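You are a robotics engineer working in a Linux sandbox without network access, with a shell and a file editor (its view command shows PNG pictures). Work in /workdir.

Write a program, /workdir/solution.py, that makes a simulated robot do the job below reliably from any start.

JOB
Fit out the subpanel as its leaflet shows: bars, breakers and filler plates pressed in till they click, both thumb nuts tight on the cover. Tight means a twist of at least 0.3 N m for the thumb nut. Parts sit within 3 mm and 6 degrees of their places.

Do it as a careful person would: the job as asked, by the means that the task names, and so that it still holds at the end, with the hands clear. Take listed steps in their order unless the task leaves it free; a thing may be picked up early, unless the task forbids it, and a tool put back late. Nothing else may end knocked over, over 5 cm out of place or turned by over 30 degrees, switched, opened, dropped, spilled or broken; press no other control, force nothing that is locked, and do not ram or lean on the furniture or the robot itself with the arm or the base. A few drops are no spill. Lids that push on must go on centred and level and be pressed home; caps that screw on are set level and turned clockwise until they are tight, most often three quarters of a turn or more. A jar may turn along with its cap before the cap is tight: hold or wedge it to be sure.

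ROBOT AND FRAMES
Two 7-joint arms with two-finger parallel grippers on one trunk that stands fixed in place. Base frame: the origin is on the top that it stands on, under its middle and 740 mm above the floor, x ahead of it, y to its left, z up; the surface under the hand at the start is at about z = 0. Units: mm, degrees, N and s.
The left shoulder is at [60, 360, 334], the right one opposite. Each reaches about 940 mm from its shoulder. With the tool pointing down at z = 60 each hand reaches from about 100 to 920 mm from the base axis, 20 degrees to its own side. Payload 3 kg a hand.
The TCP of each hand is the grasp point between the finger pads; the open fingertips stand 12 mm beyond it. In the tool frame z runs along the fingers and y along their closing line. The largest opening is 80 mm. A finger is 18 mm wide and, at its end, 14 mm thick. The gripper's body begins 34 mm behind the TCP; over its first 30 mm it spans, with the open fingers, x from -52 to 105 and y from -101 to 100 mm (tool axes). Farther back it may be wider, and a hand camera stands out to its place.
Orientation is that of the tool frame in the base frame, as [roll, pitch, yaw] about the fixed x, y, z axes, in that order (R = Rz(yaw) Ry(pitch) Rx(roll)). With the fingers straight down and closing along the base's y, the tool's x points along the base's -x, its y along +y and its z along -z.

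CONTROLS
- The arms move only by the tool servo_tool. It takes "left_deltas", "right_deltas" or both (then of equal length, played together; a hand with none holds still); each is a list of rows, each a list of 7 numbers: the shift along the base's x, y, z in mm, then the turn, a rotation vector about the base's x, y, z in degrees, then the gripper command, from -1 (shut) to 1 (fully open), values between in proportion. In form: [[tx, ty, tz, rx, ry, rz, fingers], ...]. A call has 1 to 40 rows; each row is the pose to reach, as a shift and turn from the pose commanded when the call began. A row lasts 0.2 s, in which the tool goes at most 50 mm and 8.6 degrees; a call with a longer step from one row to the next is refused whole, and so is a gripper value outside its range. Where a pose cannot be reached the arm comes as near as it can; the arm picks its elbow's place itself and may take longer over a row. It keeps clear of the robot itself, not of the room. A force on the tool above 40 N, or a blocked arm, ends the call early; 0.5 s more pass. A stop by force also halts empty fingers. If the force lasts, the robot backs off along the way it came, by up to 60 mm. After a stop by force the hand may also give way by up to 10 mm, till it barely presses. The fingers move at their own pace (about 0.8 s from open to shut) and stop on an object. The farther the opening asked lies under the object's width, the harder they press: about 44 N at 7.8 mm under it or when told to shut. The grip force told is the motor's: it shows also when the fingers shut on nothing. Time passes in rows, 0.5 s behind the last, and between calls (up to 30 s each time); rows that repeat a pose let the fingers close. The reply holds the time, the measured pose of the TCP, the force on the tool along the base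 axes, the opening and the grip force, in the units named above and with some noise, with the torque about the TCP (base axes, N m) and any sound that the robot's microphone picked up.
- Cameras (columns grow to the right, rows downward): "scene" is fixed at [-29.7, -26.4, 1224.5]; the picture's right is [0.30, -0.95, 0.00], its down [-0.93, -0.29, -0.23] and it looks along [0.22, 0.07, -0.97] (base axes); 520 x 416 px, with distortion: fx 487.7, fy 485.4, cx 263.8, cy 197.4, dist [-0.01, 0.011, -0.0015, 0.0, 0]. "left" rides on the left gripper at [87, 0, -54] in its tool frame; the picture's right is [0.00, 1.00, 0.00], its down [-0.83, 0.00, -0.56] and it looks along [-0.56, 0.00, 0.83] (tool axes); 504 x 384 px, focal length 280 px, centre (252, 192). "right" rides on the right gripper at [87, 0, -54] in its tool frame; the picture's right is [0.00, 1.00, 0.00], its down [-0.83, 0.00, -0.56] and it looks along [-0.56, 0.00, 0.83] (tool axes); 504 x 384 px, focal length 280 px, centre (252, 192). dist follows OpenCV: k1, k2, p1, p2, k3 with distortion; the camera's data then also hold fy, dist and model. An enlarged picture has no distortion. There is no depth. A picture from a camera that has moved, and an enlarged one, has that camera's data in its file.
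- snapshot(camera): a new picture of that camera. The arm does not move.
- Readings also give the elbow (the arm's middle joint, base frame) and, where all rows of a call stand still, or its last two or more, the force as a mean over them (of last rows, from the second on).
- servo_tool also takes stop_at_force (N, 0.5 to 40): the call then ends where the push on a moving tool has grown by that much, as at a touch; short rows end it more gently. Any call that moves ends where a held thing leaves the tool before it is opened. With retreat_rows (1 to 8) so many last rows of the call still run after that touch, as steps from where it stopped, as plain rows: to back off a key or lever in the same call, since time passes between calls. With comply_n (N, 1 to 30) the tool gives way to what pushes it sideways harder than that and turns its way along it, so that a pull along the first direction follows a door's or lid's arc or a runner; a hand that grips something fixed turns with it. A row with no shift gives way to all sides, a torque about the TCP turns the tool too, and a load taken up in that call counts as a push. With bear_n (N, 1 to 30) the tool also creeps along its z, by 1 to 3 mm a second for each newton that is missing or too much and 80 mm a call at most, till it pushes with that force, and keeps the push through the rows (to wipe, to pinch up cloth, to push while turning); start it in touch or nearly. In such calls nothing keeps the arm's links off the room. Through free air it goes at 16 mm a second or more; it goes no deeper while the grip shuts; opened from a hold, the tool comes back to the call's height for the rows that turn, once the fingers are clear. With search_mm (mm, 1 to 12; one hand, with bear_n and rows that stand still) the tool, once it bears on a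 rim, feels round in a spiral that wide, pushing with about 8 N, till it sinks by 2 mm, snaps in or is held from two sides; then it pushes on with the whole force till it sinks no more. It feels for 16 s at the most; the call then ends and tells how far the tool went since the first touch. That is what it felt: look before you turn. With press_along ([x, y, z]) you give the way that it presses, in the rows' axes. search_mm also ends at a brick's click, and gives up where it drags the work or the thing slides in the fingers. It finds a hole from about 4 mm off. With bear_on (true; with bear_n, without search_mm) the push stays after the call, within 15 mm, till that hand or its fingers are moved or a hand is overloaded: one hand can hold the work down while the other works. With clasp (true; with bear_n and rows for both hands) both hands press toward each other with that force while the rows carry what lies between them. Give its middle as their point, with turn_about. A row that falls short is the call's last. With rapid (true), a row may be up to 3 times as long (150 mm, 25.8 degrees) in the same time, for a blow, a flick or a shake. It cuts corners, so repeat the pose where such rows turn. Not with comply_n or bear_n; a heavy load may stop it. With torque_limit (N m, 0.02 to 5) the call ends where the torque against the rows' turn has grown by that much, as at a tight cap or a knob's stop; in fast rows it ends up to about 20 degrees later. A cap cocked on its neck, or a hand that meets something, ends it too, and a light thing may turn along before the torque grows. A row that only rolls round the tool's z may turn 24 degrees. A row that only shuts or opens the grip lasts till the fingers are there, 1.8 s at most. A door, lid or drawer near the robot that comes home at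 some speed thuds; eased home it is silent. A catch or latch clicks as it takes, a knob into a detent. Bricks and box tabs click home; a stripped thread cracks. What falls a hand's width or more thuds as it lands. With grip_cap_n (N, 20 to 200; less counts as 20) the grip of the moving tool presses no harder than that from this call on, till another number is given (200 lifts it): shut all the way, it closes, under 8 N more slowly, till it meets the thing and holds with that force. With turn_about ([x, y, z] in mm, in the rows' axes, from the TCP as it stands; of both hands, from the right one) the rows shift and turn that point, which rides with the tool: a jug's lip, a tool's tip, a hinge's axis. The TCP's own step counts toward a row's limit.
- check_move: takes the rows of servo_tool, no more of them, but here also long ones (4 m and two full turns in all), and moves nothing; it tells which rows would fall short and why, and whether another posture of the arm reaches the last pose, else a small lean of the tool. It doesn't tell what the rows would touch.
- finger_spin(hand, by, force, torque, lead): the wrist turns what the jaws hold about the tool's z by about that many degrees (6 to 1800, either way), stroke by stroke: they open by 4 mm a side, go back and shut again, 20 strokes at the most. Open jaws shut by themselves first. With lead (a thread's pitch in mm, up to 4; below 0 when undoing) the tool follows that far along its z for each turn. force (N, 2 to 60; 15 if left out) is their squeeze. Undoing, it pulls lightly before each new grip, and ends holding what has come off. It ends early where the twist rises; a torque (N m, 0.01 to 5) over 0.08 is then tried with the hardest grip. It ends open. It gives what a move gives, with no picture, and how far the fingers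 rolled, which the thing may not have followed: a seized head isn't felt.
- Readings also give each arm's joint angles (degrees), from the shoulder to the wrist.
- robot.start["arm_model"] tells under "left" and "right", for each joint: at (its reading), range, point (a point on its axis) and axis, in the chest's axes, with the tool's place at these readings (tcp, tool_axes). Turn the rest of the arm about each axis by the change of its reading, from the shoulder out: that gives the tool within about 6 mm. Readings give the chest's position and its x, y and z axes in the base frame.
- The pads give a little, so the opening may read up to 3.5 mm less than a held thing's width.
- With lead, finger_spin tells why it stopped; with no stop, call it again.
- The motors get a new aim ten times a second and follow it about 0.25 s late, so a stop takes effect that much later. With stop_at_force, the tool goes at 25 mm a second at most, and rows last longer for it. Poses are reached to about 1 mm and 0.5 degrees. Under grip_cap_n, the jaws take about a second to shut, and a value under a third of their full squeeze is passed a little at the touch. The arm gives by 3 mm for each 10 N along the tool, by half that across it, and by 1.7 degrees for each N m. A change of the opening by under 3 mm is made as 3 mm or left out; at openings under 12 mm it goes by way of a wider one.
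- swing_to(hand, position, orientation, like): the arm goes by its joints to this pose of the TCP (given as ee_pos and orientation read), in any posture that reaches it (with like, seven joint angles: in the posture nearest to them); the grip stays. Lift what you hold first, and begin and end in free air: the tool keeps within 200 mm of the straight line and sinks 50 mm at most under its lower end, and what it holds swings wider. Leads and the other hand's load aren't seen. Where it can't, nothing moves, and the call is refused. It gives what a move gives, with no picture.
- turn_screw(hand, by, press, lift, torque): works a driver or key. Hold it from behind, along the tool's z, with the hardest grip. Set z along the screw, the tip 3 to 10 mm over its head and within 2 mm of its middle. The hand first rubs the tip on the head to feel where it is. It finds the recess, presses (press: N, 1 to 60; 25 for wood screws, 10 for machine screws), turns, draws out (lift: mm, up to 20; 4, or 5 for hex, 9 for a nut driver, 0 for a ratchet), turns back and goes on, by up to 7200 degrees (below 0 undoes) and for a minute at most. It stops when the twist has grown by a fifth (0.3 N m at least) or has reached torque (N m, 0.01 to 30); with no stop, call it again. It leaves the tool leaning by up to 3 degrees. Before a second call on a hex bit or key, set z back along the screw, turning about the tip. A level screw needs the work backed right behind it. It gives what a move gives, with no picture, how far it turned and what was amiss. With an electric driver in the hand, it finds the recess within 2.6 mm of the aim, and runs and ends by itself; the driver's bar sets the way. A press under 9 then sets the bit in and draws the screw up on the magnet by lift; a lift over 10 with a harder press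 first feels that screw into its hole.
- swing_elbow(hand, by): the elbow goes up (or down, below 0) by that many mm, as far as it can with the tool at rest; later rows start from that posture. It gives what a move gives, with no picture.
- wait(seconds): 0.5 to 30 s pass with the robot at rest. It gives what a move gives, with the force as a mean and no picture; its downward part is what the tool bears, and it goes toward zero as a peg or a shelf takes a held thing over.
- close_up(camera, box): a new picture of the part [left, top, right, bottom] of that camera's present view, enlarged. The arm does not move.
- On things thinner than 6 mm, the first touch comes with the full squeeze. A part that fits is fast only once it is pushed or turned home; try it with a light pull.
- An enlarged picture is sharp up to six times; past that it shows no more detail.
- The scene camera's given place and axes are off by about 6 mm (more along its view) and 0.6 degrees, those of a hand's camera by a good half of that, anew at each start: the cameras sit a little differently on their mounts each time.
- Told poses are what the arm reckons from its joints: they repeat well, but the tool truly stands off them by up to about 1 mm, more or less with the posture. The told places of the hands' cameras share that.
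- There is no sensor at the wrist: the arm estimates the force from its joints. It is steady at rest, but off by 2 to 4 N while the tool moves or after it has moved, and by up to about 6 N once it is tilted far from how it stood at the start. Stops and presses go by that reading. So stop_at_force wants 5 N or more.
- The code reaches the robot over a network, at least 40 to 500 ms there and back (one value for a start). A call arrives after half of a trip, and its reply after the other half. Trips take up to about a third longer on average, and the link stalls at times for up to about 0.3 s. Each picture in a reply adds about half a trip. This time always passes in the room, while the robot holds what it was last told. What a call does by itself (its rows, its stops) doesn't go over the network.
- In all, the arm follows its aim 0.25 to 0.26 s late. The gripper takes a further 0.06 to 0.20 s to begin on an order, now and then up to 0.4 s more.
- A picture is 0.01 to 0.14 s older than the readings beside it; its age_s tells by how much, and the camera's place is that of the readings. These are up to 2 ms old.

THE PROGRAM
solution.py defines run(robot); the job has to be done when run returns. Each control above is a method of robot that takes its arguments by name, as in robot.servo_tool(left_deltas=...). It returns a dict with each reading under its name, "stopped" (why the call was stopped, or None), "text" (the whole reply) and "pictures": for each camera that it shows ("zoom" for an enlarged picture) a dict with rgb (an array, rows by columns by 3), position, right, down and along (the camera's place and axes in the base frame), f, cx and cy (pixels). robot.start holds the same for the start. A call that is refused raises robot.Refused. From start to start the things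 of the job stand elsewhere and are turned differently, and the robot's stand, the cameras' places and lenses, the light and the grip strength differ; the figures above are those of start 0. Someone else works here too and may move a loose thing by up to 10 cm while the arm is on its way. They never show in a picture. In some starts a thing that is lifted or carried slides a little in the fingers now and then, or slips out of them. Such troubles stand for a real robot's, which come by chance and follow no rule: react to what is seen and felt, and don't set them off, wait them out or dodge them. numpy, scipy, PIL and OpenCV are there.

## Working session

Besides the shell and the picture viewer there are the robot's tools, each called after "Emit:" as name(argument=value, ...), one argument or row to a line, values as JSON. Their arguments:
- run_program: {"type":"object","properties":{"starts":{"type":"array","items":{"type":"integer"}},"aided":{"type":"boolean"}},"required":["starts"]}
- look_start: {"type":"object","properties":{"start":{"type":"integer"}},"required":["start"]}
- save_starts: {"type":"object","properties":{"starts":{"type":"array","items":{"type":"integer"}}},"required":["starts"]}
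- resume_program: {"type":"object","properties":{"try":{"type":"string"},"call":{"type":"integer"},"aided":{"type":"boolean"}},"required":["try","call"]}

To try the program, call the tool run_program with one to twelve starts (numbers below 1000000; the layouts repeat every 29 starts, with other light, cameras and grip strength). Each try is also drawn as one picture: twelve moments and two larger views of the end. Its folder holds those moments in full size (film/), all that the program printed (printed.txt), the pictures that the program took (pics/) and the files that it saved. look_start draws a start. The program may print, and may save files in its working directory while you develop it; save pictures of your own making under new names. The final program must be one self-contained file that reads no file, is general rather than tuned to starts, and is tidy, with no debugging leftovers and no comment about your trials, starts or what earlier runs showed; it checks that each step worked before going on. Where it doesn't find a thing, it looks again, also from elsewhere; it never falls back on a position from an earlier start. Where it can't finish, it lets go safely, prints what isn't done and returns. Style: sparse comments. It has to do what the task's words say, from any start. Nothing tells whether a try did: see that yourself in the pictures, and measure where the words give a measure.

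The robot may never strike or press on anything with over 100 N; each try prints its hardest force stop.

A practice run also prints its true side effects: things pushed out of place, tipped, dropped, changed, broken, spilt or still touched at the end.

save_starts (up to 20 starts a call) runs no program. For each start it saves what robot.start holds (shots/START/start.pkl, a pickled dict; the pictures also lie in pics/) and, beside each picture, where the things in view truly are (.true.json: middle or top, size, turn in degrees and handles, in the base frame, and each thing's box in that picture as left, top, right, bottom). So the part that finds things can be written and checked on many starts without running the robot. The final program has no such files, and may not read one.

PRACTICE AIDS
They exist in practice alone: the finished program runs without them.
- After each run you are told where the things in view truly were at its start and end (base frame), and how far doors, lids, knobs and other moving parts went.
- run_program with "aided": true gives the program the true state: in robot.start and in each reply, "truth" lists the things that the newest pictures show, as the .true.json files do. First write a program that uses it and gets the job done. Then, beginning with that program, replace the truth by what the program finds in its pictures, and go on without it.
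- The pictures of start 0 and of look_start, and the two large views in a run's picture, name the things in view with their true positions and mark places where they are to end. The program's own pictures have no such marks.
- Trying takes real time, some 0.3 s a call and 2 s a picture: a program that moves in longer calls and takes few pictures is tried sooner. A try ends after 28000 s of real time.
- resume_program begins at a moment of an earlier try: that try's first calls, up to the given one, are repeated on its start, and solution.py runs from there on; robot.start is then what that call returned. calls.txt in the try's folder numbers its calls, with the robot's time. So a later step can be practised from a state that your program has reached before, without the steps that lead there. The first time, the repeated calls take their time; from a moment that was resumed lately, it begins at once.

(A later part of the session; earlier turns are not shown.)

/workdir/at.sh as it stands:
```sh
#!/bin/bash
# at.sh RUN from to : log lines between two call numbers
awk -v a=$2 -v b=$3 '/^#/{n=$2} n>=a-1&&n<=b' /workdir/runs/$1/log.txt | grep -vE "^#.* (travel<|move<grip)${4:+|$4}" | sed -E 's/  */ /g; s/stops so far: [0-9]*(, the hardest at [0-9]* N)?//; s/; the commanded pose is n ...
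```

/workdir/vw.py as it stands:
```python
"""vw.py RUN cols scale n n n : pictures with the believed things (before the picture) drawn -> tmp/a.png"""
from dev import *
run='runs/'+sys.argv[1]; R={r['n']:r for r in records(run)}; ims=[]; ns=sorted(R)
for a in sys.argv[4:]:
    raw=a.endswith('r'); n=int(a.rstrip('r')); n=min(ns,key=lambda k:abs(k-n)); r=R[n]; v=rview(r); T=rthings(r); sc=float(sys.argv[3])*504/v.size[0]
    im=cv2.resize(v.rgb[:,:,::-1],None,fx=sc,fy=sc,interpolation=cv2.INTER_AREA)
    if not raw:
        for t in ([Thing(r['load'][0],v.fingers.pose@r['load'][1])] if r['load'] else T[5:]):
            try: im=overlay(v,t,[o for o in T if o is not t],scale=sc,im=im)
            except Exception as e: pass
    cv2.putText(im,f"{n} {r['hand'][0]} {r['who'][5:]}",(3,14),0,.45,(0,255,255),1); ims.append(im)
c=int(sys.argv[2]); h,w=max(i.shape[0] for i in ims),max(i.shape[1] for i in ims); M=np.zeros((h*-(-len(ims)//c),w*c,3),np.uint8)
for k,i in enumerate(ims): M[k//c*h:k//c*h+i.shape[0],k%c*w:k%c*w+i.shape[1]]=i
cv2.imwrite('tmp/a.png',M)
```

Emit:
run_program(
  starts=[116,117,120,124,144,125,142,123,134,122,139,132],
  aided=true,
)

```text
start 116: the program ran to its end; ended at 2149 s after 991 calls; force stops 0; side effects: none; picture: runs/034_start116/film.png
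truly, at the start (base frame, mm): subpanel cover middle [277.0, 601.0, 22.0], turned -58.0 degrees; white neutral bar middle [461.0, -9.0, 7.0], turned 71.0 degrees; green ground bar middle [247.0, -35.0, 7.0], turned 33.0 degrees; white main breaker middle [454.0, -308.0, 25.0], turned 40.0 degrees; red breaker middle [111.0, 35.0, 12.0], turned -62.0 degrees; blue breaker middle [145.0, 169.0, 35.0], turned 157.0 degrees; blue breaker middle [316.0, -134.0, 12.0], turned 99.0 degrees; yellow breaker middle [564.0, 4.0, 12.0], turned 96.0 degrees; red breaker middle [565.0, -130.0, 12.0], turned -36.0 degrees; blue breaker middle [122.0, -76.0, 12.0], turned -119.0 degrees; filler plate middle [458.0, -213.0, 11.0], turned 49.0 degrees; filler plate middle [271.0, -222.0, 11.0], turned -73.0 degrees; thumb nut middle [216.0, 134.0, 9.0], turned -91.0 degrees; thumb nut middle [460.0, 166.0, 9.0], turned 9.0 degrees; subpanel leaflet middle [652.0, 275.0, 133.0], turned -91.0 degrees
truly, at the end (base frame, mm): subpanel cover middle [326.0, 199.0, 75.0], turned -90.0 degrees; white neutral bar middle [273.0, 266.0, 42.0], turned 90.0 degrees; green ground bar middle [273.0, 134.0, 42.0], turned -90.0 degrees; white main breaker middle [353.0, 302.0, 51.0], turned -90.0 degrees; red breaker middle [353.0, 162.0, 51.0], turned -90.0 degrees; blue breaker middle [353.0, 238.0, 51.0], turned -90.0 degrees; blue breaker middle [353.0, 213.0, 51.0], turned -90.0 degrees; yellow breaker middle [353.0, 187.0, 51.0], turned -90.0 degrees; red breaker middle [353.0, 264.0, 51.0], turned -90.0 degrees; blue breaker middle [353.0, 137.0, 51.0], turned -90.0 degrees; filler plate middle [354.0, 110.0, 69.0], turned 90.0 degrees; filler plate middle [354.0, 84.0, 69.0], turned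 -90.0 degrees; thumb nut middle [305.0, 49.0, 74.0], turned -165.0 degrees; thumb nut middle [305.0, 351.0, 74.0], turned -175.0 degrees
The subpanel is fitted out.

start 117: the program ran to its end; ended at 402 s after 195 calls; force stops 0; side effects: none; picture: runs/034_start117/film.png
truly, at the start (base frame, mm): subpanel cover middle [304.0, 595.0, 24.0], turned 59.0 degrees; white neutral bar middle [528.0, 253.0, 7.0], turned -84.0 degrees; green ground bar middle [447.0, 96.0, 12.0], turned -94.0 degrees; white main breaker middle [171.0, 88.0, 25.0], turned 139.0 degrees; red breaker middle [537.0, 22.0, 12.0], turned 54.0 degrees; blue breaker middle [236.0, -222.0, 12.0], turned -112.0 degrees; blue breaker middle [493.0, -225.0, 12.0], turned 176.0 degrees; yellow breaker middle [329.0, -76.0, 12.0], turned 150.0 degrees; red breaker middle [612.0, -107.0, 12.0], turned -33.0 degrees; filler plate middle [431.0, -52.0, 11.0], turned 62.0 degrees; filler plate middle [142.0, -37.0, 11.0], turned -152.0 degrees; thumb nut middle [474.0, 328.0, 9.0], turned -140.0 degrees; thumb nut middle [453.0, 267.0, 9.0], turned 137.0 degrees; subpanel leaflet middle [670.0, 220.0, 133.0], turned -90.0 degrees; cover rest middle [308.0, 513.0, 9.0], turned -100.0 degrees; manifold leaflet middle [886.0, 230.0, 133.0], turned 90.0 degrees
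truly, at the end (base frame, mm): subpanel cover middle [304.0, 595.0, 24.0], turned 59.0 degrees; white neutral bar middle [390.0, -120.0, 25.0], turned 112.0 degrees; green ground bar middle [447.0, 96.0, 12.0], turned -94.0 degrees; white main breaker middle [171.0, 88.0, 25.0], turned 139.0 degrees; red breaker middle [537.0, 22.0, 12.0], turned 54.0 degrees; blue breaker middle [236.0, -222.0, 12.0], turned -112.0 degrees; blue breaker middle [493.0, -225.0, 12.0], turned 176.0 degrees; yellow breaker middle [337.0, -67.0, 12.0], turned -92.0 degrees; red breaker middle [612.0, -107.0, 12.0], turned -33.0 degrees; blue breaker middle [283.0, -331.0, 12.0], turned -99.0 degrees; filler plate middle [431.0, -52.0, 11.0], turned 62.0 degrees; thumb nut middle [474.0, 328.0, 9.0], turned -140.0 degrees; thumb nut middle [453.0, 267.0, 9.0], turned 137.0 degrees; subpanel leaflet middle [670.0, 220.0, 133.0], turned -90.0 degrees
Not done: no clear way for the right arm, so these are not fitted: white bar, green bar, main breaker, red breaker, blue breaker, blue breaker, yellow breaker, red breaker, blue breaker, cover, thumb nut, thumb nut, filler plate, filler plate.

start 120: the program ran to its end; ended at 2619 s after 1129 calls; force stops 0; side effects: none; picture: runs/034_start120/film.png
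truly, at the start (base frame, mm): subpanel cover middle [416.0, 434.0, 27.0], turned 168.0 degrees; white neutral bar middle [518.0, 28.0, 12.0], turned -82.0 degrees; green ground bar middle [450.0, -84.0, 12.0], turned -100.0 degrees; white main breaker middle [291.0, -327.0, 25.0], turned -42.0 degrees; blue breaker middle [652.0, -248.0, 12.0], turned 42.0 degrees; blue breaker middle [540.0, -208.0, 12.0], turned -44.0 degrees; yellow breaker middle [466.0, -374.0, 12.0], turned 40.0 degrees; red breaker middle [447.0, -181.0, 12.0], turned 112.0 degrees; blue breaker middle [271.0, -532.0, 12.0], turned -172.0 degrees; filler plate middle [367.0, -228.0, 11.0], turned 14.0 degrees; thumb nut middle [442.0, 56.0, 9.0], turned -144.0 degrees; thumb nut middle [451.0, 190.0, 9.0], turned 29.0 degrees; subpanel leaflet middle [664.0, 40.0, 133.0], turned -90.0 degrees; manifold leaflet middle [886.0, 30.0, 133.0], turned 90.0 degrees; cover rest middle [387.0, 345.0, 9.0], turned -106.0 degrees
truly, at the end (base frame, mm): subpanel cover middle [326.0, -1.0, 75.0], turned -90.0 degrees; white neutral bar middle [273.0, 66.0, 42.0], turned -90.0 degrees; green ground bar middle [273.0, -66.0, 42.0], turned -90.0 degrees; white main breaker middle [353.0, 102.0, 51.0], turned -90.0 degrees; red breaker middle [353.0, -38.0, 51.0], turned -90.0 degrees; blue breaker middle [353.0, 13.0, 51.0], turned -90.0 degrees; blue breaker middle [353.0, 39.0, 51.0], turned -90.0 degrees; yellow breaker middle [353.0, -13.0, 51.0], turned -90.0 degrees; red breaker middle [353.0, 64.0, 51.0], turned -90.0 degrees; blue breaker middle [353.0, -63.0, 51.0], turned -90.0 degrees; filler plate middle [354.0, -90.0, 69.0], turned 90.0 degrees; filler plate middle [354.0, -116.0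, 69.0], turned -90.0 degrees; thumb nut middle [305.0, -151.0, 74.0], turned -116.0 degrees; thumb nut middle [305.0, 151.0, 74.0], turned 21.0 degrees
The subpanel is fitted out.

start 124: the program ran to its end; ended at 2377 s after 1068 calls; force stops 0; side effects: none; picture: runs/034_start124/film.png
truly, at the start (base frame, mm): subpanel cover middle [285.0, 400.0, 26.0], turned 80.0 degrees; white neutral bar middle [482.0, 70.0, 7.0], turned -138.0 degrees; green ground bar middle [469.0, -19.0, 7.0], turned 155.0 degrees; white main breaker middle [643.0, -228.0, 25.0], turned -101.0 degrees; red breaker middle [238.0, -467.0, 12.0], turned -60.0 degrees; blue breaker middle [362.0, -299.0, 12.0], turned 77.0 degrees; blue breaker middle [506.0, -165.0, 12.0], turned -27.0 degrees; yellow breaker middle [344.0, -218.0, 12.0], turned 94.0 degrees; red breaker middle [520.0, -262.0, 35.0], turned -97.0 degrees; blue breaker middle [539.0, -375.0, 12.0], turned 99.0 degrees; filler plate middle [433.0, -400.0, 11.0], turned 11.0 degrees; filler plate middle [206.0, -291.0, 11.0], turned 76.0 degrees; thumb nut middle [487.0, 147.0, 9.0], turned 110.0 degrees; thumb nut middle [515.0, -79.0, 9.0], turned 13.0 degrees; subpanel leaflet middle [662.0, 132.0, 133.0], turned -92.0 degrees; manifold leaflet middle [886.0, 30.0, 133.0], turned 90.0 degrees
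truly, at the end (base frame, mm): subpanel cover middle [326.0, -1.0, 75.0], turned -90.0 degrees; white neutral bar middle [273.0, 66.0, 42.0], turned 90.0 degrees; green ground bar middle [273.0, -66.0, 42.0], turned 90.0 degrees; white main breaker middle [353.0, 102.0, 51.0], turned -90.0 degrees; red breaker middle [353.0, -38.0, 51.0], turned -90.0 degrees; blue breaker middle [353.0, -64.0, 51.0], turned -90.0 degrees; blue breaker middle [353.0, 38.0, 51.0], turned -91.0 degrees; yellow breaker middle [353.0, -13.0, 51.0], turned -90.0 degrees; red breaker middle [353.0, 64.0, 51.0], turned -90.0 degrees; blue breaker middle [353.0, 13.0, 51.0], turned -90.0 degrees; filler plate middle [354.0, -90.0, 69.0], turned 90.0 degrees; filler plate middle [354.0, -115.0, 69.0], turned -90.0 degrees; thumb nut middle [305.0, 151.0, 74.0], turned -29.0 degrees; thumb nut middle [305.0, -151.0, 74.0], turned 146.0 degrees
The subpanel is fitted out.

start 144: the program ran to its end; ended at 1996 s after 976 calls; force stops 0; side effects: none; picture: runs/034_start144/film.png
truly, at the start (base frame, mm): subpanel cover middle [328.0, 577.0, 25.0], turned -104.0 degrees; white neutral bar middle [489.0, 216.0, 7.0], turned 30.0 degrees; green ground bar middle [477.0, 36.0, 7.0], turned -125.0 degrees; red breaker middle [89.0, -205.0, 12.0], turned -63.0 degrees; blue breaker middle [363.0, 5.0, 35.0], turned 109.0 degrees; yellow breaker middle [497.0, -80.0, 12.0], turned -35.0 degrees; red breaker middle [488.0, -173.0, 12.0], turned -97.0 degrees; blue breaker middle [315.0, -150.0, 12.0], turned 135.0 degrees; filler plate middle [322.0, -54.0, 11.0], turned 71.0 degrees; filler plate middle [445.0, -267.0, 11.0], turned 4.0 degrees; thumb nut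 middle [490.0, 138.0, 9.0], turned 144.0 degrees; thumb nut middle [489.0, 292.0, 9.0], turned 92.0 degrees; subpanel leaflet middle [664.0, 240.0, 133.0], turned -90.0 degrees; cover rest middle [357.0, 516.0, 9.0], turned -89.0 degrees; manifold leaflet middle [886.0, 230.0, 133.0], turned 90.0 degrees
truly, at the end (base frame, mm): subpanel cover middle [325.0, 200.0, 75.0], turned -90.0 degrees; white main breaker middle [353.0, 302.0, 51.0], turned -90.0 degrees; red breaker middle [353.0, 162.0, 51.0], turned -91.0 degrees; blue breaker middle [353.0, 238.0, 51.0], turned -90.0 degrees; blue breaker middle [353.0, 137.0, 51.0], turned -91.0 degrees; yellow breaker middle [353.0, 187.0, 51.0], turned -91.0 degrees; red breaker middle [353.0, 264.0, 51.0], turned -90.0 degrees; blue breaker middle [353.0, 213.0, 51.0], turned -91.0 degrees; filler plate middle [353.0, 111.0, 69.0], turned 89.0 degrees; filler plate middle [353.0, 86.0, 69.0], turned 90.0 degrees; thumb nut middle [305.0, 351.0, 74.0], turned -161.0 degrees; thumb nut middle [305.0, 49.0, 74.0], turned -147.0 degrees
The subpanel is fitted out.

start 125: the program ran to its end; ended at 2416 s after 1068 calls; force stops 0; side effects: none; picture: runs/034_start125/film.png
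truly, at the start (base frame, mm): subpanel cover middle [343.0, 542.0, 31.0], turned -4.0 degrees; white neutral bar middle [502.0, 156.0, 7.0], turned 96.0 degrees; green ground bar middle [193.0, 253.0, 7.0], turned -103.0 degrees; red breaker middle [561.0, -102.0, 12.0], turned -105.0 degrees; blue breaker middle [113.0, 84.0, 12.0], turned -12.0 degrees; blue breaker middle [365.0, -331.0, 12.0], turned 99.0 degrees; yellow breaker middle [497.0, 42.0, 12.0], turned -72.0 degrees; red breaker middle [473.0, -270.0, 12.0], turned -58.0 degrees; blue breaker middle [213.0, -238.0, 12.0], turned 127.0 degrees; filler plate middle [391.0, -47.0, 11.0], turned 81.0 degrees; filler plate middle [351.0, -128.0, 11.0], turned 53.0 degrees; thumb nut middle [495.0, 261.0, 9.0], turned -148.0 degrees; thumb nut middle [441.0, 269.0, 9.0], turned 67.0 degrees; subpanel leaflet middle [673.0, 193.0, 133.0], turned -90.0 degrees; cover rest middle [364.0, 528.0, 9.0], turned -104.0 degrees
truly, at the end (base frame, mm): subpanel cover middle [324.0, 199.0, 75.0], turned -90.0 degrees; white neutral bar middle [273.0, 266.0, 42.0], turned -90.0 degrees; green ground bar middle [273.0, 134.0, 42.0], turned 90.0 degrees; white main breaker middle [353.0, 302.0, 51.0], turned -91.0 degrees; red breaker middle [353.0, 264.0, 51.0], turned -90.0 degrees; blue breaker middle [353.0, 136.0, 51.0], turned -90.0 degrees; blue breaker middle [353.0, 213.0, 51.0], turned -90.0 degrees; yellow breaker middle [353.0, 187.0, 51.0], turned -90.0 degrees; red breaker middle [353.0, 162.0, 51.0], turned -90.0 degrees; blue breaker middle [353.0, 238.0, 51.0], turned -90.0 degrees; filler plate middle [352.0, 110.0, 69.0], turned 90.0 degrees; filler plate middle [352.0, 85.0, 69.0], turned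 90.0 degrees; thumb nut middle [305.0, 351.0, 74.0], turned -58.0 degrees; thumb nut middle [305.0, 49.0, 74.0], turned 86.0 degrees
The subpanel is fitted out.

start 142: the program ran to its end; ended at 2375 s after 1023 calls; force stops 0; side effects: none; picture: runs/034_start142/film.png
truly, at the start (base frame, mm): subpanel cover middle [396.0, 494.0, 31.0], turned 180.0 degrees; white neutral bar middle [490.0, 245.0, 12.0], turned -90.0 degrees; green ground bar middle [476.0, 344.0, 7.0], turned -26.0 degrees; white main breaker middle [320.0, -85.0, 25.0], turned -58.0 degrees; red breaker middle [318.0, -192.0, 12.0], turned 97.0 degrees; blue breaker middle [499.0, 56.0, 12.0], turned -10.0 degrees; blue breaker middle [377.0, -321.0, 12.0], turned -21.0 degrees; yellow breaker middle [556.0, -107.0, 12.0], turned 37.0 degrees; red breaker middle [443.0, -175.0, 12.0], turned -44.0 degrees; filler plate middle [173.0, 220.0, 11.0], turned -127.0 degrees; thumb nut middle [448.0, 170.0, 9.0], turned 141.0 degrees; thumb nut middle [536.0, 215.0, 9.0], turned -169.0 degrees; subpanel leaflet middle [665.0, 233.0, 133.0], turned -90.0 degrees; cover rest middle [396.0, 494.0, 9.0], turned -90.0 degrees
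truly, at the end (base frame, mm): subpanel cover middle [325.0, 199.0, 75.0], turned -90.0 degrees; white neutral bar middle [273.0, 266.0, 42.0], turned -90.0 degrees; green ground bar middle [273.0, 134.0, 42.0], turned 90.0 degrees; white main breaker middle [353.0, 302.0, 51.0], turned -90.0 degrees; red breaker middle [353.0, 162.0, 51.0], turned -91.0 degrees; blue breaker middle [353.0, 213.0, 51.0], turned -90.0 degrees; blue breaker middle [353.0, 238.0, 51.0], turned -90.0 degrees; yellow breaker middle [353.0, 187.0, 51.0], turned -90.0 degrees; red breaker middle [353.0, 264.0, 51.0], turned -90.0 degrees; blue breaker middle [353.0, 136.0, 51.0], turned -90.0 degrees; filler plate middle [173.0, 220.0, 11.0], turned -127.0 degrees; thumb nut middle [448.0, 170.0, 9.0], turned 141.0 degrees; thumb nut middle [461.0, -180.0, 9.0], turned -165.0 degrees
Not done: it took too many moves, so these are not fitted: thumb nut, thumb nut, filler plate, filler plate.

start 123: the program ran to its end; ended at 2121 s after 1028 calls; force stops 2, the hardest at 51 N; side effects: none; picture: runs/034_start123/film.png
truly, at the start (base frame, mm): subpanel cover middle [261.0, 619.0, 30.0], turned -170.0 degrees; white neutral bar middle [506.0, 265.0, 7.0], turned -119.0 degrees; green ground bar middle [558.0, -111.0, 7.0], turned -40.0 degrees; white main breaker middle [486.0, 103.0, 25.0], turned 103.0 degrees; blue breaker middle [396.0, -133.0, 12.0], turned -157.0 degrees; blue breaker middle [246.0, -238.0, 12.0], turned -174.0 degrees; yellow breaker middle [355.0, -331.0, 12.0], turned 119.0 degrees; red breaker middle [558.0, -215.0, 12.0], turned -46.0 degrees; blue breaker middle [224.0, -117.0, 12.0], turned -131.0 degrees; filler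 plate middle [327.0, -37.0, 11.0], turned 166.0 degrees; filler plate middle [454.0, -14.0, 11.0], turned -6.0 degrees; thumb nut middle [438.0, 220.0, 9.0], turned -47.0 degrees; thumb nut middle [344.0, 408.0, 9.0], turned -169.0 degrees; subpanel leaflet middle [666.0, 263.0, 133.0], turned -88.0 degrees; cover rest middle [282.0, 529.0, 9.0], turned -92.0 degrees
truly, at the end (base frame, mm): subpanel cover middle [325.0, 200.0, 75.0], turned -90.0 degrees; white neutral bar middle [273.0, 266.0, 42.0], turned 90.0 degrees; green ground bar middle [273.0, 134.0, 42.0], turned 91.0 degrees; white main breaker middle [353.0, 302.0, 51.0], turned -90.0 degrees; red breaker middle [353.0, 162.0, 51.0], turned -90.0 degrees; blue breaker middle [353.0, 136.0, 51.0], turned -90.0 degrees; yellow breaker middle [353.0, 187.0, 51.0], turned -91.0 degrees; blue breaker middle [353.0, 213.0, 51.0], turned -91.0 degrees; filler plate middle [352.0, 86.0, 69.0], turned -90.0 degrees; filler plate middle [352.0, 111.0, 69.0], turned 89.0 degrees; thumb nut middle [305.0, 351.0, 74.0], turned 173.0 degrees; thumb nut middle [305.0, 49.0, 74.0], turned -155.0 degrees
The subpanel is fitted out.

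start 134: the program ran to its end; ended at 2556 s after 1209 calls; force stops 2, the hardest at 46 N; side effects: none; picture: runs/034_start134/film.png
truly, at the start (base frame, mm): subpanel cover middle [327.0, 497.0, 25.0], turned -69.0 degrees; white neutral bar middle [477.0, 186.0, 7.0], turned 179.0 degrees; green ground bar middle [206.0, 135.0, 7.0], turned 99.0 degrees; white main breaker middle [313.0, -173.0, 25.0], turned 62.0 degrees; red breaker middle [398.0, -418.0, 12.0], turned 76.0 degrees; blue breaker middle [416.0, -292.0, 12.0], turned 47.0 degrees; blue breaker middle [443.0, -147.0, 12.0], turned 164.0 degrees; yellow breaker middle [492.0, 27.0, 12.0], turned -93.0 degrees; red breaker middle [163.0, -222.0, 12.0], turned -93.0 degrees; blue breaker middle [558.0, -183.0, 12.0], turned 16.0 degrees; filler plate middle [149.0, -17.0, 11.0], turned -141.0 degrees; filler plate middle [499.0, -55.0, 11.0], turned 94.0 degrees; thumb nut middle [409.0, 304.0, 9.0], turned -83.0 degrees; thumb nut middle [481.0, 125.0, 9.0], turned -105.0 degrees; subpanel leaflet middle [663.0, 129.0, 133.0], turned -90.0 degrees; cover rest middle [313.0, 429.0, 9.0], turned -83.0 degrees
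truly, at the end (base frame, mm): subpanel cover middle [326.0, 99.0, 75.0], turned -90.0 degrees; white neutral bar middle [273.0, 166.0, 42.0], turned -90.0 degrees; green ground bar middle [273.0, 34.0, 42.0], turned -90.0 degrees; white main breaker middle [353.0, 202.0, 51.0], turned -90.0 degrees; red breaker middle [353.0, 163.0, 51.0], turned -90.0 degrees; blue breaker middle [353.0, 138.0, 51.0], turned -90.0 degrees; blue breaker middle [353.0, 36.0, 51.0], turned -90.0 degrees; yellow breaker middle [353.0, 87.0, 51.0], turned -91.0 degrees; red breaker middle [353.0, 62.0, 51.0], turned -90.0 degrees; blue breaker middle [353.0, 113.0, 51.0], turned -90.0 degrees; filler plate middle [354.0, -16.0, 69.0], turned 90.0 degrees; filler plate middle [354.0, 10.0, 69.0], turned 90.0 degrees; thumb nut middle [305.0, -51.0, 74.0], turned 153.0 degrees; thumb nut middle [305.0, 251.0, 74.0], turned 170.0 degrees
The subpanel is fitted out.

start 122: the program ran to its end; ended at 2193 s after 960 calls; force stops 0; side effects: none; picture: runs/034_start122/film.png
truly, at the start (base frame, mm): subpanel cover middle [393.0, 634.0, 30.0], turned 179.0 degrees; white neutral bar middle [474.0, 271.0, 7.0], turned 137.0 degrees; green ground bar middle [490.0, 134.0, 7.0], turned -177.0 degrees; red breaker middle [423.0, -51.0, 12.0], turned -106.0 degrees; blue breaker middle [564.0, -47.0, 12.0], turned 47.0 degrees; blue breaker middle [625.0, -175.0, 12.0], turned 179.0 degrees; yellow breaker middle [478.0, -159.0, 12.0], turned -79.0 degrees; red breaker middle [236.0, -285.0, 12.0], turned -15.0 degrees; blue breaker middle [489.0, -255.0, 12.0], turned 109.0 degrees; filler plate middle [249.0, -180.0, 11.0], turned 15.0 degrees; thumb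 nut middle [433.0, 81.0, 9.0], turned 80.0 degrees; thumb nut middle [504.0, 357.0, 9.0], turned -28.0 degrees; subpanel leaflet middle [664.0, 240.0, 133.0], turned -90.0 degrees; cover rest middle [399.0, 541.0, 9.0], turned -96.0 degrees
truly, at the end (base frame, mm): subpanel cover middle [325.0, 199.0, 75.0], turned -90.0 degrees; white neutral bar middle [273.0, 266.0, 42.0], turned -90.0 degrees; green ground bar middle [273.0, 134.0, 42.0], turned 90.0 degrees; white main breaker middle [353.0, 302.0, 51.0], turned -90.0 degrees; red breaker middle [353.0, 162.0, 51.0], turned -90.0 degrees; blue breaker middle [353.0, 137.0, 51.0], turned -90.0 degrees; blue breaker middle [353.0, 238.0, 51.0], turned -90.0 degrees; yellow breaker middle [353.0, 188.0, 51.0], turned -90.0 degrees; red breaker middle [353.0, 264.0, 51.0], turned -90.0 degrees; blue breaker middle [353.0, 213.0, 51.0], turned -90.0 degrees; filler plate middle [353.0, 110.0, 69.0], turned 90.0 degrees; filler plate middle [353.0, 84.0, 69.0], turned 90.0 degrees; thumb nut middle [305.0, 49.0, 74.0], turned 90.0 degrees; thumb nut middle [305.0, 351.0, 74.0], turned 176.0 degrees; cover rest middle [399.0, 541.0, 9.0], turned -96.0 degrees
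The subpanel is fitted out.

start 139: the program ran to its end; ended at 2346 s after 1143 calls; force stops 0; side effects: none; picture: runs/034_start139/film.png
truly, at the start (base frame, mm): subpanel cover middle [336.0, 569.0, 28.0], turned 27.0 degrees; white neutral bar middle [478.0, 113.0, 7.0], turned -2.0 degrees; green ground bar middle [360.0, -93.0, 7.0], turned 88.0 degrees; white main breaker middle [279.0, -167.0, 25.0], turned -20.0 degrees; blue breaker middle [489.0, -1.0, 12.0], turned -5.0 degrees; yellow breaker middle [486.0, -140.0, 12.0], turned -79.0 degrees; blue breaker middle [335.0, -344.0, 12.0], turned 149.0 degrees; filler plate middle [455.0, -260.0, 11.0], turned 177.0 degrees; thumb nut middle [496.0, 339.0, 9.0], turned -138.0 degrees; thumb nut middle [467.0, 240.0, 9.0], turned -145.0 degrees; cover rest middle [387.0, 466.0, 9.0], turned -88.0 degrees; subpanel leaflet middle [665.0, 216.0, 133.0], turned -91.0 degrees
truly, at the end (base frame, mm): subpanel cover middle [324.0, 150.0, 75.0], turned -90.0 degrees; white neutral bar middle [273.0, 216.0, 42.0], turned 90.0 degrees; green ground bar middle [273.0, 84.0, 42.0], turned -90.0 degrees; white main breaker middle [353.0, 252.0, 51.0], turned -90.0 degrees; red breaker middle [353.0, 112.0, 51.0], turned -90.0 degrees; blue breaker middle [353.0, 87.0, 51.0], turned -90.0 degrees; blue breaker middle [353.0, 163.0, 51.0], turned -90.0 degrees; yellow breaker middle [353.0, 137.0, 51.0], turned -90.0 degrees; red breaker middle [353.0, 214.0, 51.0], turned -90.0 degrees; blue breaker middle [353.0, 188.0, 51.0], turned -90.0 degrees; filler plate middle [352.0, 35.0, 69.0], turned 90.0 degrees; filler plate middle [352.0, 61.0, 69.0], turned 90.0 degrees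; thumb nut middle [305.0, -1.0, 74.0], turned -87.0 degrees; thumb nut middle [305.0, 301.0, 74.0], turned -151.0 degrees
The subpanel is fitted out.

start 132: the program ran to its end; ended at 2062 s after 1031 calls; force stops 1, the hardest at 52 N; side effects: none; picture: runs/034_start132/film.png
truly, at the start (base frame, mm): subpanel cover middle [232.0, 569.0, 31.0], turned -18.0 degrees; white neutral bar middle [489.0, 289.0, 7.0], turned -9.0 degrees; green ground bar middle [126.0, 65.0, 7.0], turned 141.0 degrees; white main breaker middle [190.0, -96.0, 25.0], turned -6.0 degrees; red breaker middle [323.0, -191.0, 12.0], turned -44.0 degrees; blue breaker middle [107.0, -212.0, 12.0], turned 143.0 degrees; blue breaker middle [442.0, -114.0, 12.0], turned 0.0 degrees; yellow breaker middle [324.0, -29.0, 12.0], turned -103.0 degrees; red breaker middle [610.0, -61.0, 12.0], turned 32.0 degrees; blue breaker middle [512.0, -276.0, 12.0], turned 65.0 degrees; filler plate middle [382.0, -327.0, 11.0], turned 176.0 degrees; filler plate middle [211.0, -313.0, 11.0], turned -158.0 degrees; thumb nut middle [454.0, 183.0, 9.0], turned 115.0 degrees; thumb nut middle [515.0, 217.0, 9.0], turned -99.0 degrees; subpanel leaflet middle [664.0, 240.0, 133.0], turned -90.0 degrees; cover rest middle [292.0, 535.0, 9.0], turned -81.0 degrees
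truly, at the end (base frame, mm): subpanel cover middle [325.0, 199.0, 75.0], turned -90.0 degrees; white neutral bar middle [273.0, 266.0, 42.0], turned -90.0 degrees; green ground bar middle [273.0, 134.0, 42.0], turned -90.0 degrees; white main breaker middle [353.0, 302.0, 51.0], turned -90.0 degrees; red breaker middle [353.0, 263.0, 51.0], turned -90.0 degrees; blue breaker middle [353.0, 136.0, 51.0], turned -90.0 degrees; blue breaker middle [353.0, 213.0, 51.0], turned -90.0 degrees; yellow breaker middle [353.0, 187.0, 51.0], turned -90.0 degrees; red breaker middle [353.0, 162.0, 51.0], turned -90.0 degrees; blue breaker middle [353.0, 238.0, 51.0], turned -90.0 degrees; filler plate middle [353.0, 110.0, 69.0], turned -90.0 degrees; filler plate middle [353.0, 85.0, 69.0], turned -89.0 degrees; thumb nut middle [305.0, 49.0, 74.0], turned 85.0 degrees; thumb nut middle [305.0, 351.0, 74.0], turned -175.0 degrees; cover rest middle [292.0, 535.0, 9.0], turned -81.0 degrees
The subpanel is fitted out.
```

```bash
cd /workdir; grep -h SLIP runs/034*/log.txt | cut -c1-120; ./at.sh 034_start117 168 200 | cut -c1-250 | uniq | head -50
```

```text
SLIP right 36.1 [0.06, 0.08, 0.36, 0.26, 0.2, 0.07, 0.07, 0.01]
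SLIP right 36.0 [0.01, 0.09, 0.18, -0.13, 0.33, 0.41, 0.12, 0.02]
SLIP right 32.7 [0.08, 0.13, 0.25, 0.02, 0.38, 0.34, 0.25, 0.07]
SLIP right 33.2 [-0.04, 0.05, 0.31, 0.36, 0.27, 0.23, 0.12, -0.05]
SLIP right 36.3 [-0.03, -0.23, 0.12, 0.38, 0.42, 0.23, 0.19, -0.14]
SLIP right 37.2 [-0.06, -0.06, 0.15, 0.04, 0.41, 0.51, 0.19, 0.03]
SLIP right 35.8 [0.03, 0.17, 0.15, 0.15, 0.34, 0.16, -0.08, -0.11]
SLIP right 36.4 [-0.07, -0.07, -0.01, -0.04, 0.24, 0.21, 0.09, -0.12]
SLIP right 37.8 [0.25, 0.35, 0.36, 0.51, 0.42, 0.31, 0.08, 0.07]
SLIP left 37.5 [-0.03, 0.16, 0.47, 0.16, 0.64, 0.46, 0.42, 0.11]
SLIP right 43.0 [0.01, 0.06, 0.15, 0.39, 0.05, 0.03, -0.23, -0.17]
SLIP right 42.9 [-0.19, -0.1, 0.12, 0.28, 0.33, 0.15, -0.08, -0.13]
SLIP right 29.1 [-0.13, -0.2, 0.29, 0.25, 0.07, 0.05, -0.12, -0.03]
SLIP right 28.6 [-0.22, -0.2, 0.14, -0.01, 0.34, 0.36, 0.26, 0.06]
SLIP right 40.7 [0.13, 0.17, 0.25, 0.26, 0.33, 0.48, 0.08, -0.01]
SLIP left 41.0 [0.31, 0.47, 0.23, 0.35, 0.68, 0.68, 0.29, 0.25]
SLIP right 43.2 [0.05, 0.12, 0.42, 0.18, 0.52, 0.5, 0.11, 0.06]
SLIP left 43.1 [-0.12, 0.07, 0.41, 0.13, -0.08, 0.4, 0.07, -0.09]
SLIP right 33.0 [0.08, 0.22, 0.26, 0.46, 0.61, 0.48, 0.17, 0.18]
SLIP left 32.3 [-0.16, -0.2, 0.17, 0.06, 0.34, 0.48, 0.27, 0.09]
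# 167 l swing<travel<hover 318.2 [523.2 191.2 114.1] F [-1.5 -0.1 1.1] w 37.3 
# 170 l look<confirm<pick close_up
 locate 3.8s ['white bar'] [505.38 200.89 7.41] -> white bar [504.84 200.97 7.41] z [-0.46 -0.86 -0.21] x [0.88 -0.47 -0. ] 0.99
# 172 l move<feel<pick 328.7 [522.7 191.6 73.7] F [-1.5 -1. 0.6] w 39.9 s10
# 173 l move<feel<pick 332.5 [521.9 191.9 14.1] F [-1.5 0. -1.1] w 39.9 s10
# 174 l move<feel<pick 333.3 [522.8 191.9 14.2] F [-0.1 -0.9 -0.6] w 39.9 s10
# 176 l move<dip<__exit__ 337.4 [522.5 191.2 114.1] F [-1.3 -0.4 -1.5] w 23.4 
# 177 l look<gauge<gauge close_up
 gauge 0.1s True 0.9 0.9 [19.98 6.52 11.95] [0. -1. -0.]
>> hand_over 16 [-24. 0. 15.92] [0.26 -0. -0.97]
# 178 l swing<travel<hand_over 341.4 [459.8 41.8 186.8] F [-1.1 0.7 -1. ] w 23.4 
# 179 l swing<travel<hand_over 343.5 [379.7 -99.1 150.2] F [-2. 1.1 -0.9] w 23.1 
# 181 r swing<travel<hand_over 347.7 [456.1 -103. 205.7] F [-0.1 -1.4 2.6] w 79.9 
# 183 l look<gauge<gauge close_up
 gauge 0.1s True 0.92 0.92 [19.97 6.48 11.72] [0. -1. -0.]
# 185 r look<hand_over<g close_up
# 187 r move<feel<hand_over 353.7 [438.6 -113.2 184.7] F [0.1 -0.8 0.9] w 35.6 s10
# 188 r move<feel<hand_over 357.1 [415. -127.9 156.9] F [-0.7 0. 1.4] w 35.6 s10
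# 191 l move<hand_over<g 361.6 [336.6 -123.3 200.1] F [-2.7 0.8 -1.3] w 37.3 
# 192 r look<gauge<gauge close_up
 gauge 1.6s True 0.74 0.78 [-24.67 0.22 15.11] [0.34 -0. -0.94]
>> seat white bar right 3.84 [0. 0.94 0.34]
NOROUTE left [58.7, 18.9, 14.5, 117.5, -53.0, 68.9, -120.6] [-55.0, -15.0, 0.0, 125.0, 0.0, 70.0, 0.0] [27.3, 21.3, 5.3, 117.4, 0.5, 86.3, 92.7]
NOROUTE right [27.3, 21.3, 5.3, 117.4, 0.5, 86.3, 92.7] [-55.0, -15.0, 0.0, 125.0, 0.0, 70.0, 0.0] [58.7, 18.9, 14.5, 117.5, -53.0, 68.9, -120.6]
SETBACK 192 no clear way for the right arm
>> seat white bar right 6.84 [0. 0.94 0.34]
NOROUTE left [58.7, 18.9, 14.5, 117.5, -53.0, 68.9, -120.6] [-55.0, -15.0, 0.0, 125.0, 0.0, 70.0, 0.0] [27.3, 21.3, 5.3, 117.4, 0.5, 86.3, 92.7]
NOROUTE right [27.3, 21.3, 5.3, 117.4, 0.5, 86.3, 92.7] [-55.0, -15.0, 0.0, 125.0, 0.0, 70.0, 0.0] [58.7, 18.9, 14.5, 117.5, -53.0, 68.9, -120.6]
SETBACK 192 no clear way for the right arm
>> set_down [440. -340. 0.] [0. 0. 1.]
NOROUTE left [58.7, 18.9, 14.5, 117.5, -53.0, 68.9, -120.6] [-55.0, -15.0, 0.0, 125.0, 0.0, 70.0, 0.0] [27.3, 21.3, 5.3, 117.4, 0.5, 86.3, 92.7]
NOROUTE right [27.3, 21.3, 5.3, 117.4, 0.5, 86.3, 92.7] [-55.0, -15.0, 0.0, 125.0, 0.0, 70.0, 0.0] [58.7, 18.9, 14.5, 117.5, -53.0, 68.9, -120.6]
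SETBACK 192 no clear way for the right arm
>> set_down [400. -280. 0.] [0. 0. 1.]
NOROUTE left [58.7, 18.9, 14.5, 117.5, -53.0, 68.9, -120.6] [-55.0, -15.0, 0.0, 125.0, 0.0, 70.0, 0.0] [27.3, 21.3, 5.3, 117.4, 0.5, 86.3, 92.7]
NOROUTE right [27.3, 21.3, 5.3, 117.4, 0.5, 86.3, 92.7] [-55.0, -15.0, 0.0, 125.0, 0.0, 70.0, 0.0] [58.7, 18.9, 14.5, 117.5, -53.0, 68.9, -120.6]
SETBACK 192 no clear way for the right arm
>> set_down [380. -200. 0.] [0. 0. 1.]
NOROUTE left [58.7, 18.9, 14.5, 117.5, -53.0, 68.9, -120.6] [-55.0, -15.0, 0.0, 125.0, 0.0, 70.0, 0.0] [27.3, 21.3, 5.3, 117.4, 0.5, 86.3, 92.7]
NOROUTE right [27.3, 21.3, 5.3, 117.4, 0.5, 86.3, 92.7] [-55.0, -15.0, 0.0, 125.0, 0.0, 70.0, 0.0] [58.7, 18.9, 14.5, 117.5, -53.0, 68.9, -120.6]
SETBACK 192 no clear way for the right arm
>> set_down [420. -140. 0.] [0. 0. 1.]
NOROUTE left [58.7, 18.9, 14.5, 117.5, -53.0, 68.9, -120.6] [-55.0, -15.0, 0.0, 125.0, 0.0, 70.0, 0.0] [27.3, 21.3, 5.3, 117.4, 0.5, 86.3, 92.7]
NOROUTE right [27.3, 21.3, 5.3, 117.4, 0.5, 86.3, 92.7] [-55.0, -15.0, 0.0, 125.0, 0.0, 70.0, 0.0] [58.7, 18.9, 14.5, 117.5, -53.0, 68.9, -120.6]
SETBACK 192 no clear way for the right arm
>> set_down [440. -340. 0.] [0. 0. 1.]
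NOROUTE left [58.7, 18.9, 14.5, 117.5, -53.0, 68.9, -120.6] [-55.0, -15.0, 0.0, 125.0, 0.0, 70.0, 0.0] [27.3, 21.3, 5.3, 117.4, 0.5, 86.3, 92.7]
NOROUTE right [27.3, 21.3, 5.3, 117.4, 0.5, 86.3, 92.7] [-55.0, -15.0, 0.0, 125.0, 0.0, 70.0, 0.0] [58.7, 18.9, 14.5, 117.5, -53.0, 68.9, -120.6]
SETBACK 192 no clear way for the right arm
>> set_down [440. -340. 0.] [0. 0. 1.]
```

```bash
cd /workdir && sed -n '/put_in thumb nut/,$p' runs/034_start142/log.txt | grep -v "^#" | cut -c1-200 | head -40
```

```text
>> put_in thumb nut call 722 t 1597.0
>> pick thumb nut [541.95 215.1    9.  ] right 5.02 26.6 [ 0.  0. 16.] [-0. -0. -1.]
   locate 2.1s ['thumb nut'] [541.95 215.1    9.  ] -> thumb nut [536.22 213.99   9.  ] z [ 0. -0.  1.] x [ 0.98 -0.19 -0.  ] 0.82
   gauge 2.6s False 0.37 0.59 [ 0.  0. 16.] [-0. -0. -1.]
>> set_down [ 460. -180.    0.] [0. 0. 1.]
   gauge 0.7s True 0.36 0.59 [-1.44 -0.38 18.52] [-0.01 -0.   -1.  ]
   gauge 0.6s True 0.74 0.76 [-1.29  0.27 18.22] [-0.01 -0.   -1.  ]
   locate 0.5s ['thumb nut'] [ 460. -180.    9.] -> thumb nut [ 459.53 -179.72    9.  ] z [ 0. -0.  1.] x [ 0.84 -0.54 -0.  ] 0.8
>> pick thumb nut [ 459.53 -179.72    9.  ] right 2.73 26.6 [ 0.  0. 16.] [-0. -0. -1.]
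   locate 0.5s ['thumb nut'] [ 459.53 -179.72    9.  ] -> thumb nut [ 459.51 -180.11    9.  ] z [ 0. -0.  1.] x [ 0.83 -0.56 -0.  ] 0.86
   gauge 0.6s False 0.37 0.55 [ 0.  0. 16.] [-0. -0. -1.]
>> set_down [ 460. -180.    0.] [0. 0. 1.]
   gauge 0.7s False 0.4 0.51 [ 0.  0. 16.] [-0. -0. -1.]
   gauge 0.7s False 0.37 0.52 [ 0.  0. 16.] [-0. -0. -1.]
   locate 0.5s ['thumb nut'] [ 460. -180.    9.] -> thumb nut [ 460.72 -180.75    9.  ] z [ 0. -0.  1.] x [ 0.83 -0.55 -0.  ] 0.87
>> pick thumb nut [ 460.72 -180.75    9.  ] right 2.73 26.6 [ 0.  0. 16.] [-0. -0. -1.]
   locate 0.5s ['thumb nut'] [ 460.72 -180.75    9.  ] -> thumb nut [ 460.83 -180.86    9.  ] z [ 0. -0.  1.] x [ 0.83 -0.56 -0.  ] 0.86
   gauge 0.6s False 0.36 0.5 [ 0.  0. 16.] [-0. -0. -1.]
>> set_down [ 460. -180.    0.] [0. 0. 1.]
   gauge 0.7s False 0.38 0.51 [ 0.  0. 16.] [-0. -0. -1.]
   gauge 0.6s False 0.39 0.51 [ 0.  0. 16.] [-0. -0. -1.]
   locate 0.4s ['thumb nut'] [ 460. -180.    9.] -> thumb nut [ 460.22 -180.64    9.  ] z [ 0. -0.  1.] x [ 0.83 -0.56 -0.  ] 0.84
>> pick thumb nut [ 460.22 -180.64    9.  ] right 2.73 26.6 [ 0.  0. 16.] [-0. -0. -1.]
   locate 0.6s ['thumb nut'] [ 460.22 -180.64    9.  ] -> thumb nut [ 460.25 -180.97    9.  ] z [ 0. -0.  1.] x [ 0.82 -0.57 -0.  ] 0.84
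   gauge 0.7s False 0.45 0.51 [ 0.  0. 16.] [-0. -0. -1.]
>> set_down [ 460. -180.    0.] [0. 0. 1.]
   gauge 0.6s False 0.46 0.52 [ 0.  0. 16.] [-0. -0. -1.]
   gauge 0.6s False 0.45 0.54 [ 0.  0. 16.] [-0. -0. -1.]
   locate 0.5s ['thumb nut'] [ 460. -180.    9.] -> thumb nut [ 461.51 -180.2     9.  ] z [ 0. -0.  1.] x [ 0.83 -0.56 -0.  ] 0.85
>> pick thumb nut [ 461.51 -180.2     9.  ] right 2.73 26.6 [ 0.  0. 16.] [-0. -0. -1.]
   locate 0.5s ['thumb nut'] [ 461.51 -180.2     9.  ] -> thumb nut [ 461.47 -180.17    9.  ] z [ 0. -0.  1.] x [ 0.85 -0.52 -0.  ] 0.84
   gauge 0.7s False 0.4 0.52 [ 0.  0. 16.] [-0. -0. -1.]
>> set_down [ 460. -180.    0.] [0. 0. 1.]
   gauge 0.7s False 0.4 0.53 [ 0.  0. 16.] [-0. -0. -1.]
   gauge 0.6s False 0.4 0.54 [ 0.  0. 16.] [-0. -0. -1.]
   locate 0.6s ['thumb nut'] [ 460. -180.    9.] -> thumb nut [ 460.82 -180.73    9.  ] z [ 0. -0.  1.] x [ 0.86 -0.52 -0.  ] 0.85
>> pick thumb nut [ 460.82 -180.73    9.  ] right 2.73 26.6 [ 0.  0. 16.] [-0. -0. -1.]
   locate 0.4s ['thumb nut'] [ 460.82 -180.73    9.  ] -> thumb nut [ 460.93 -180.68    9.  ] z [ 0. -0.  1.] x [ 0.84 -0.54 -0.  ] 0.83
   gauge 0.7s False 0.4 0.5 [ 0.  0. 16.] [-0. -0. -1.]
>> set_down [ 460. -180.    0.] [0. 0. 1.]
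```

```bash
cd /workdir && export OMP_NUM_THREADS=1; N=$(sed -n '/put_in thumb nut/,$p' runs/034_start142/log.txt | grep "look<gauge" | awk '{print $2}' | head -5 | tr '\n' ' '); M=$(sed -n '/put_in thumb nut/,$p' runs/034_start122/log.txt | grep "look<gauge" | awk '{print $2}' | head -1); echo $N $M; set -- $N; python3 vw.py 034_start122 1 1 $M; cp tmp/a.png tmp/b.png; python3 vw.py 034_start142 3 1 ${1}r $1 $3 ${4}r $4 $5; python3 -c "
import cv2
a=cv2.imread('/workdir/tmp/a.png');a[384:,1008:]=cv2.imread('/workdir/tmp/b.png');cv2.imwrite('/workdir/tmp/a.png',a)"; sed -n 90,228p src/d_view.py
```

```text
736 739 741 758 760 695
        for first in (True, False, False):
            bare = (np.linalg.norm(hue - 0.3 * (hue @ WARM)[..., None] * WARM, axis=2) < 0.045) & (light > -1.2) & (light < 0.6)
            if bare.mean() > 0.15:
                light -= first * np.quantile(light[bare], 0.6)
                weight = bare * np.exp(-np.square(light / np.where(light > 0, 0.22, 0.35)))
                hue -= level(hue, weight)
                light -= level(light, weight)
        noise = 0.02 + 1.2 / (self.smooth.mean(2) + 6)
        out = []
        for paint, (least, _, most, *usual) in enumerate(LOOKS[:ANY].astype(np.float32)):
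            off, width = hue - usual, noise
            if RED <= paint <= COPPER:
                vivid = (usual - NEUTRAL).astype(np.float32)
                off = off - np.clip(off @ vivid / (vivid @ vivid), -0.5, 0.5)[..., None] * vivid
                width = noise + 0.06 * np.linalg.norm(vivid)
            elif paint in (WHITE, METAL):
                width = noise + 0.12 * np.clip(light - 0.1, 0, 0.3)
            elif paint == BLACK:
                width = noise + 0.15 * np.maximum(0, -0.5 - light) + 0.4 * np.maximum(0, -1.2 - light)
            square = (off ** 2).sum(2) / width ** 2 + ((light - np.clip(light, least, most)) / 0.12) ** 2
            misfit = np.clip((square - 1) / 8, 0, 1)
            out.append((misfit * (1 - 0.8 * glare) if paint in (WHITE, YELLOW, BRASS, METAL) else misfit).astype(np.float32))
        out[BRASS] = np.minimum(out[BRASS], out[WHITE] + 0.4)
        return out + [np.full_like(light, 0.3)]


def sample(image, pixels):
    return cv2.remap(image, pixels.astype(np.float32), None, cv2.INTER_LINEAR, borderMode=cv2.BORDER_REPLICATE)


@dataclass
class Edges:
    """Edge points of a model, and where across each the picture shows that edge."""
    view: View
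    points: np.ndarray
    normals: np.ndarray
    found: np.ndarray
    scale: np.ndarray
    weight: np.ndarray

    def misses(self, pose, camera=None):
        pixels = self.view.project(apply(pose, self.points), camera)
        return ((pixels - self.found) * self.normals).sum(1) / self.scale


def find_edges(view, thing, others, reach):
    """Looks for each visible change of paint, and from nearby for each crease, within `reach` mm of where the model has it."""
    local, ways = thing.shape.edges
    points, origin = apply(thing.pose, local), view.pose[:3, 3]
    across = np.cross(unit(points - origin), ways @ thing.pose[:3, :3].T)
    keep = view.inside(view.project(points), 6) & (np.linalg.norm(across, axis=1) > 0.3)
    local, points, across = local[keep], points[keep], unit(across[keep])
    scene = [thing, view.fingers, *others]
    distance, near = np.linalg.norm(points - origin, axis=1), np.linalg.norm(thing.middle - origin) < NEAR
    (depth_a, paint_a, hit_a), (depth_b, paint_b, hit_b) = (
        cast(scene, origin, unit(points + side * across - origin)) for side in (-0.25, 0.25))
    hidden_a, hidden_b = depth_a < distance - 2, depth_b < distance - 2
    crease = (np.abs(depth_a + depth_b - 2 * distance) > 0.2) & near
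    keep = (((paint_a != paint_b) | crease) & ((hit_a == 0) | (hit_b == 0)) & (hit_a != 1) & (hit_b != 1)
            & ~(hidden_a & hidden_b) & ~(hidden_a & (hit_a != 0)) & ~(hidden_b & (hit_b != 0)))
    local, points, across, paint_a, paint_b = (v[keep] for v in (local, points, across, paint_a, paint_b))
    pixels = view.project(points)
    normals = view.project(points + across) - pixels
    tangents = unit(view.project(points + np.cross(across, unit(points - origin))) - pixels)
    normals -= tangents * (normals * tangents).sum(1, keepdims=True)
    scale, normals = np.linalg.norm(normals, axis=1), unit(normals)
    if not len(points):
        return Edges(view, local, normals, pixels, scale, scale)
    count = int(np.clip(reach * np.median(scale), 2, 30)) * 2 + 2
    steps = np.arange(-count, count + 1) / 2
    lines = pixels[:, None] + steps[:, None] * normals[:, None]
    strips = [sample(view.smooth, lines + k * tangents[:, None]) / view.eye.bench for k in (-1.5, 0, 1.5)]
    profile = sum(strips) / 3
    slope = np.gradient(profile, 0.5, axis=1)
    response = np.einsum("nkc,nc->nk", slope, unit(TINTS[paint_b] - TINTS[paint_a]))
    vague = (np.maximum(paint_a, paint_b) >= METAL) | (np.minimum(paint_a, paint_b) == TABLE) & np.isin(paint_a + paint_b, (BRASS, GREY))
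    vague |= near & ((paint_a == BLACK) == (paint_b == BLACK))
    response[vague] = np.linalg.norm(slope[vague], axis=2)
    if near:
        response = (response - np.linalg.norm(strips[2] - strips[0], axis=2) / 3) / np.minimum(1, 0.2 + profile.mean(2))
    best = (response * np.exp(-0.5 * (2 * steps / count) ** 2))[:, 1:-1].argmax(1) + 1
    before, peak, after = (response[np.arange(len(best)), best + k] for k in (-1, 0, 1))
    offset = steps[best] + np.clip(0.25 * (after - before) / np.maximum(2 * peak - before - after, 1e-6), -0.75, 0.75)
    weight = np.clip(peak / 0.06 - 0.2, 0, 1) * (np.abs(best - count) < count - 1) * np.where(vague, 0.6, 1)
    return Edges(view, local, normals, pixels + offset[:, None] * normals, scale, weight)


RESTING, FREE = (50, 50, 0.02, 0.02, 0.02, 50), (50,) * 6


def nudged(pose, step, pivot):
    return pivot @ stepped(np.eye(4), step) @ inverse(pivot) @ pose


def fit(thing, views, others, slack=RESTING, reaches=(4, 2.5, 1.5, 1), pivot=None):
    """The pose that lays the model's edges on the pictures', and the share of the edges that were found there."""
    step, pivot, share = np.zeros(6), shift(*thing.middle) if pivot is None else pivot, 0.0
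    for reach in reaches:
        found = [find_edges(view, thing.at(nudged(thing.pose, step, pivot)), others, reach) for view in views]
        weight = np.concatenate([edges.weight for edges in found])
        if weight.sum() < 8:
            return thing.pose, 0.0

        def misses(trial):
            return np.concatenate([edges.misses(nudged(thing.pose, trial, pivot)) for edges in found])

        step = robust_solve(misses, step, weight, reach / 4, slack)
        tolerance = np.concatenate([np.maximum(0.7, 0.8 / edges.scale) for edges in found])
        normals = np.concatenate([edges.normals for edges in found])
        rarity = (normals @ np.linalg.inv(normals.T @ normals + (5 + 0.05 * len(normals)) * np.eye(2)) * normals).sum(1)
        share = np.average((np.abs(misses(step)) < tolerance) & (weight > 0.1), weights=rarity)
    return nudged(thing.pose, step, pivot), share


def robust_solve(misses, guess, weight, spread, slack):
    """Gauss-Newton with Cauchy weights; `slack` is how far each unknown may plausibly lie from zero."""
    miss = misses(guess)
    jacobian = np.transpose([(misses(guess + 0.01 * probe) - miss) / 0.01 for probe in np.eye(len(guess))])
    prior, step = 1 / np.square(slack), np.zeros(len(guess))
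    for width in (4 * spread, 2 * spread, spread, spread, spread):
        trust = weight / (1 + ((miss + jacobian @ step) / width) ** 2)
        step = -np.linalg.solve(jacobian.T * trust @ jacobian + np.diag(prior), jacobian.T * trust @ miss + prior * guess)
    return guess + step


def calibrate(panel, views):
    """Fits the mount of the views' camera and the panel's pose together; gives the share of edges found, and both."""
    eye, pivot = views[0].eye, shift(*panel.middle)
    eye.error, slack = np.eye(4), np.r_[RESTING, 10, 10, 10, 1, 1, 1]
    for reach in (8, 6, 4, 2.5, 1.5, 1, 1):
        found = [find_edges(view, panel, [BENCH], reach) for view in views]

        def misses(trial):
            pose, error = nudged(panel.pose, trial[:6], pivot), stepped(eye.error, trial[6:])
            return np.concatenate([edges.misses(pose, edges.view.told @ error) for edges in found])

        step = robust_solve(misses, np.zeros(12), np.concatenate([edges.weight for edges in found]), reach / 4, slack)
        panel.pose, eye.error = nudged(panel.pose, step[:6], pivot), stepped(eye.error, step[6:])
    return fit(panel, views, [BENCH], reaches=(1,))[1], panel.pose, eye.error
```

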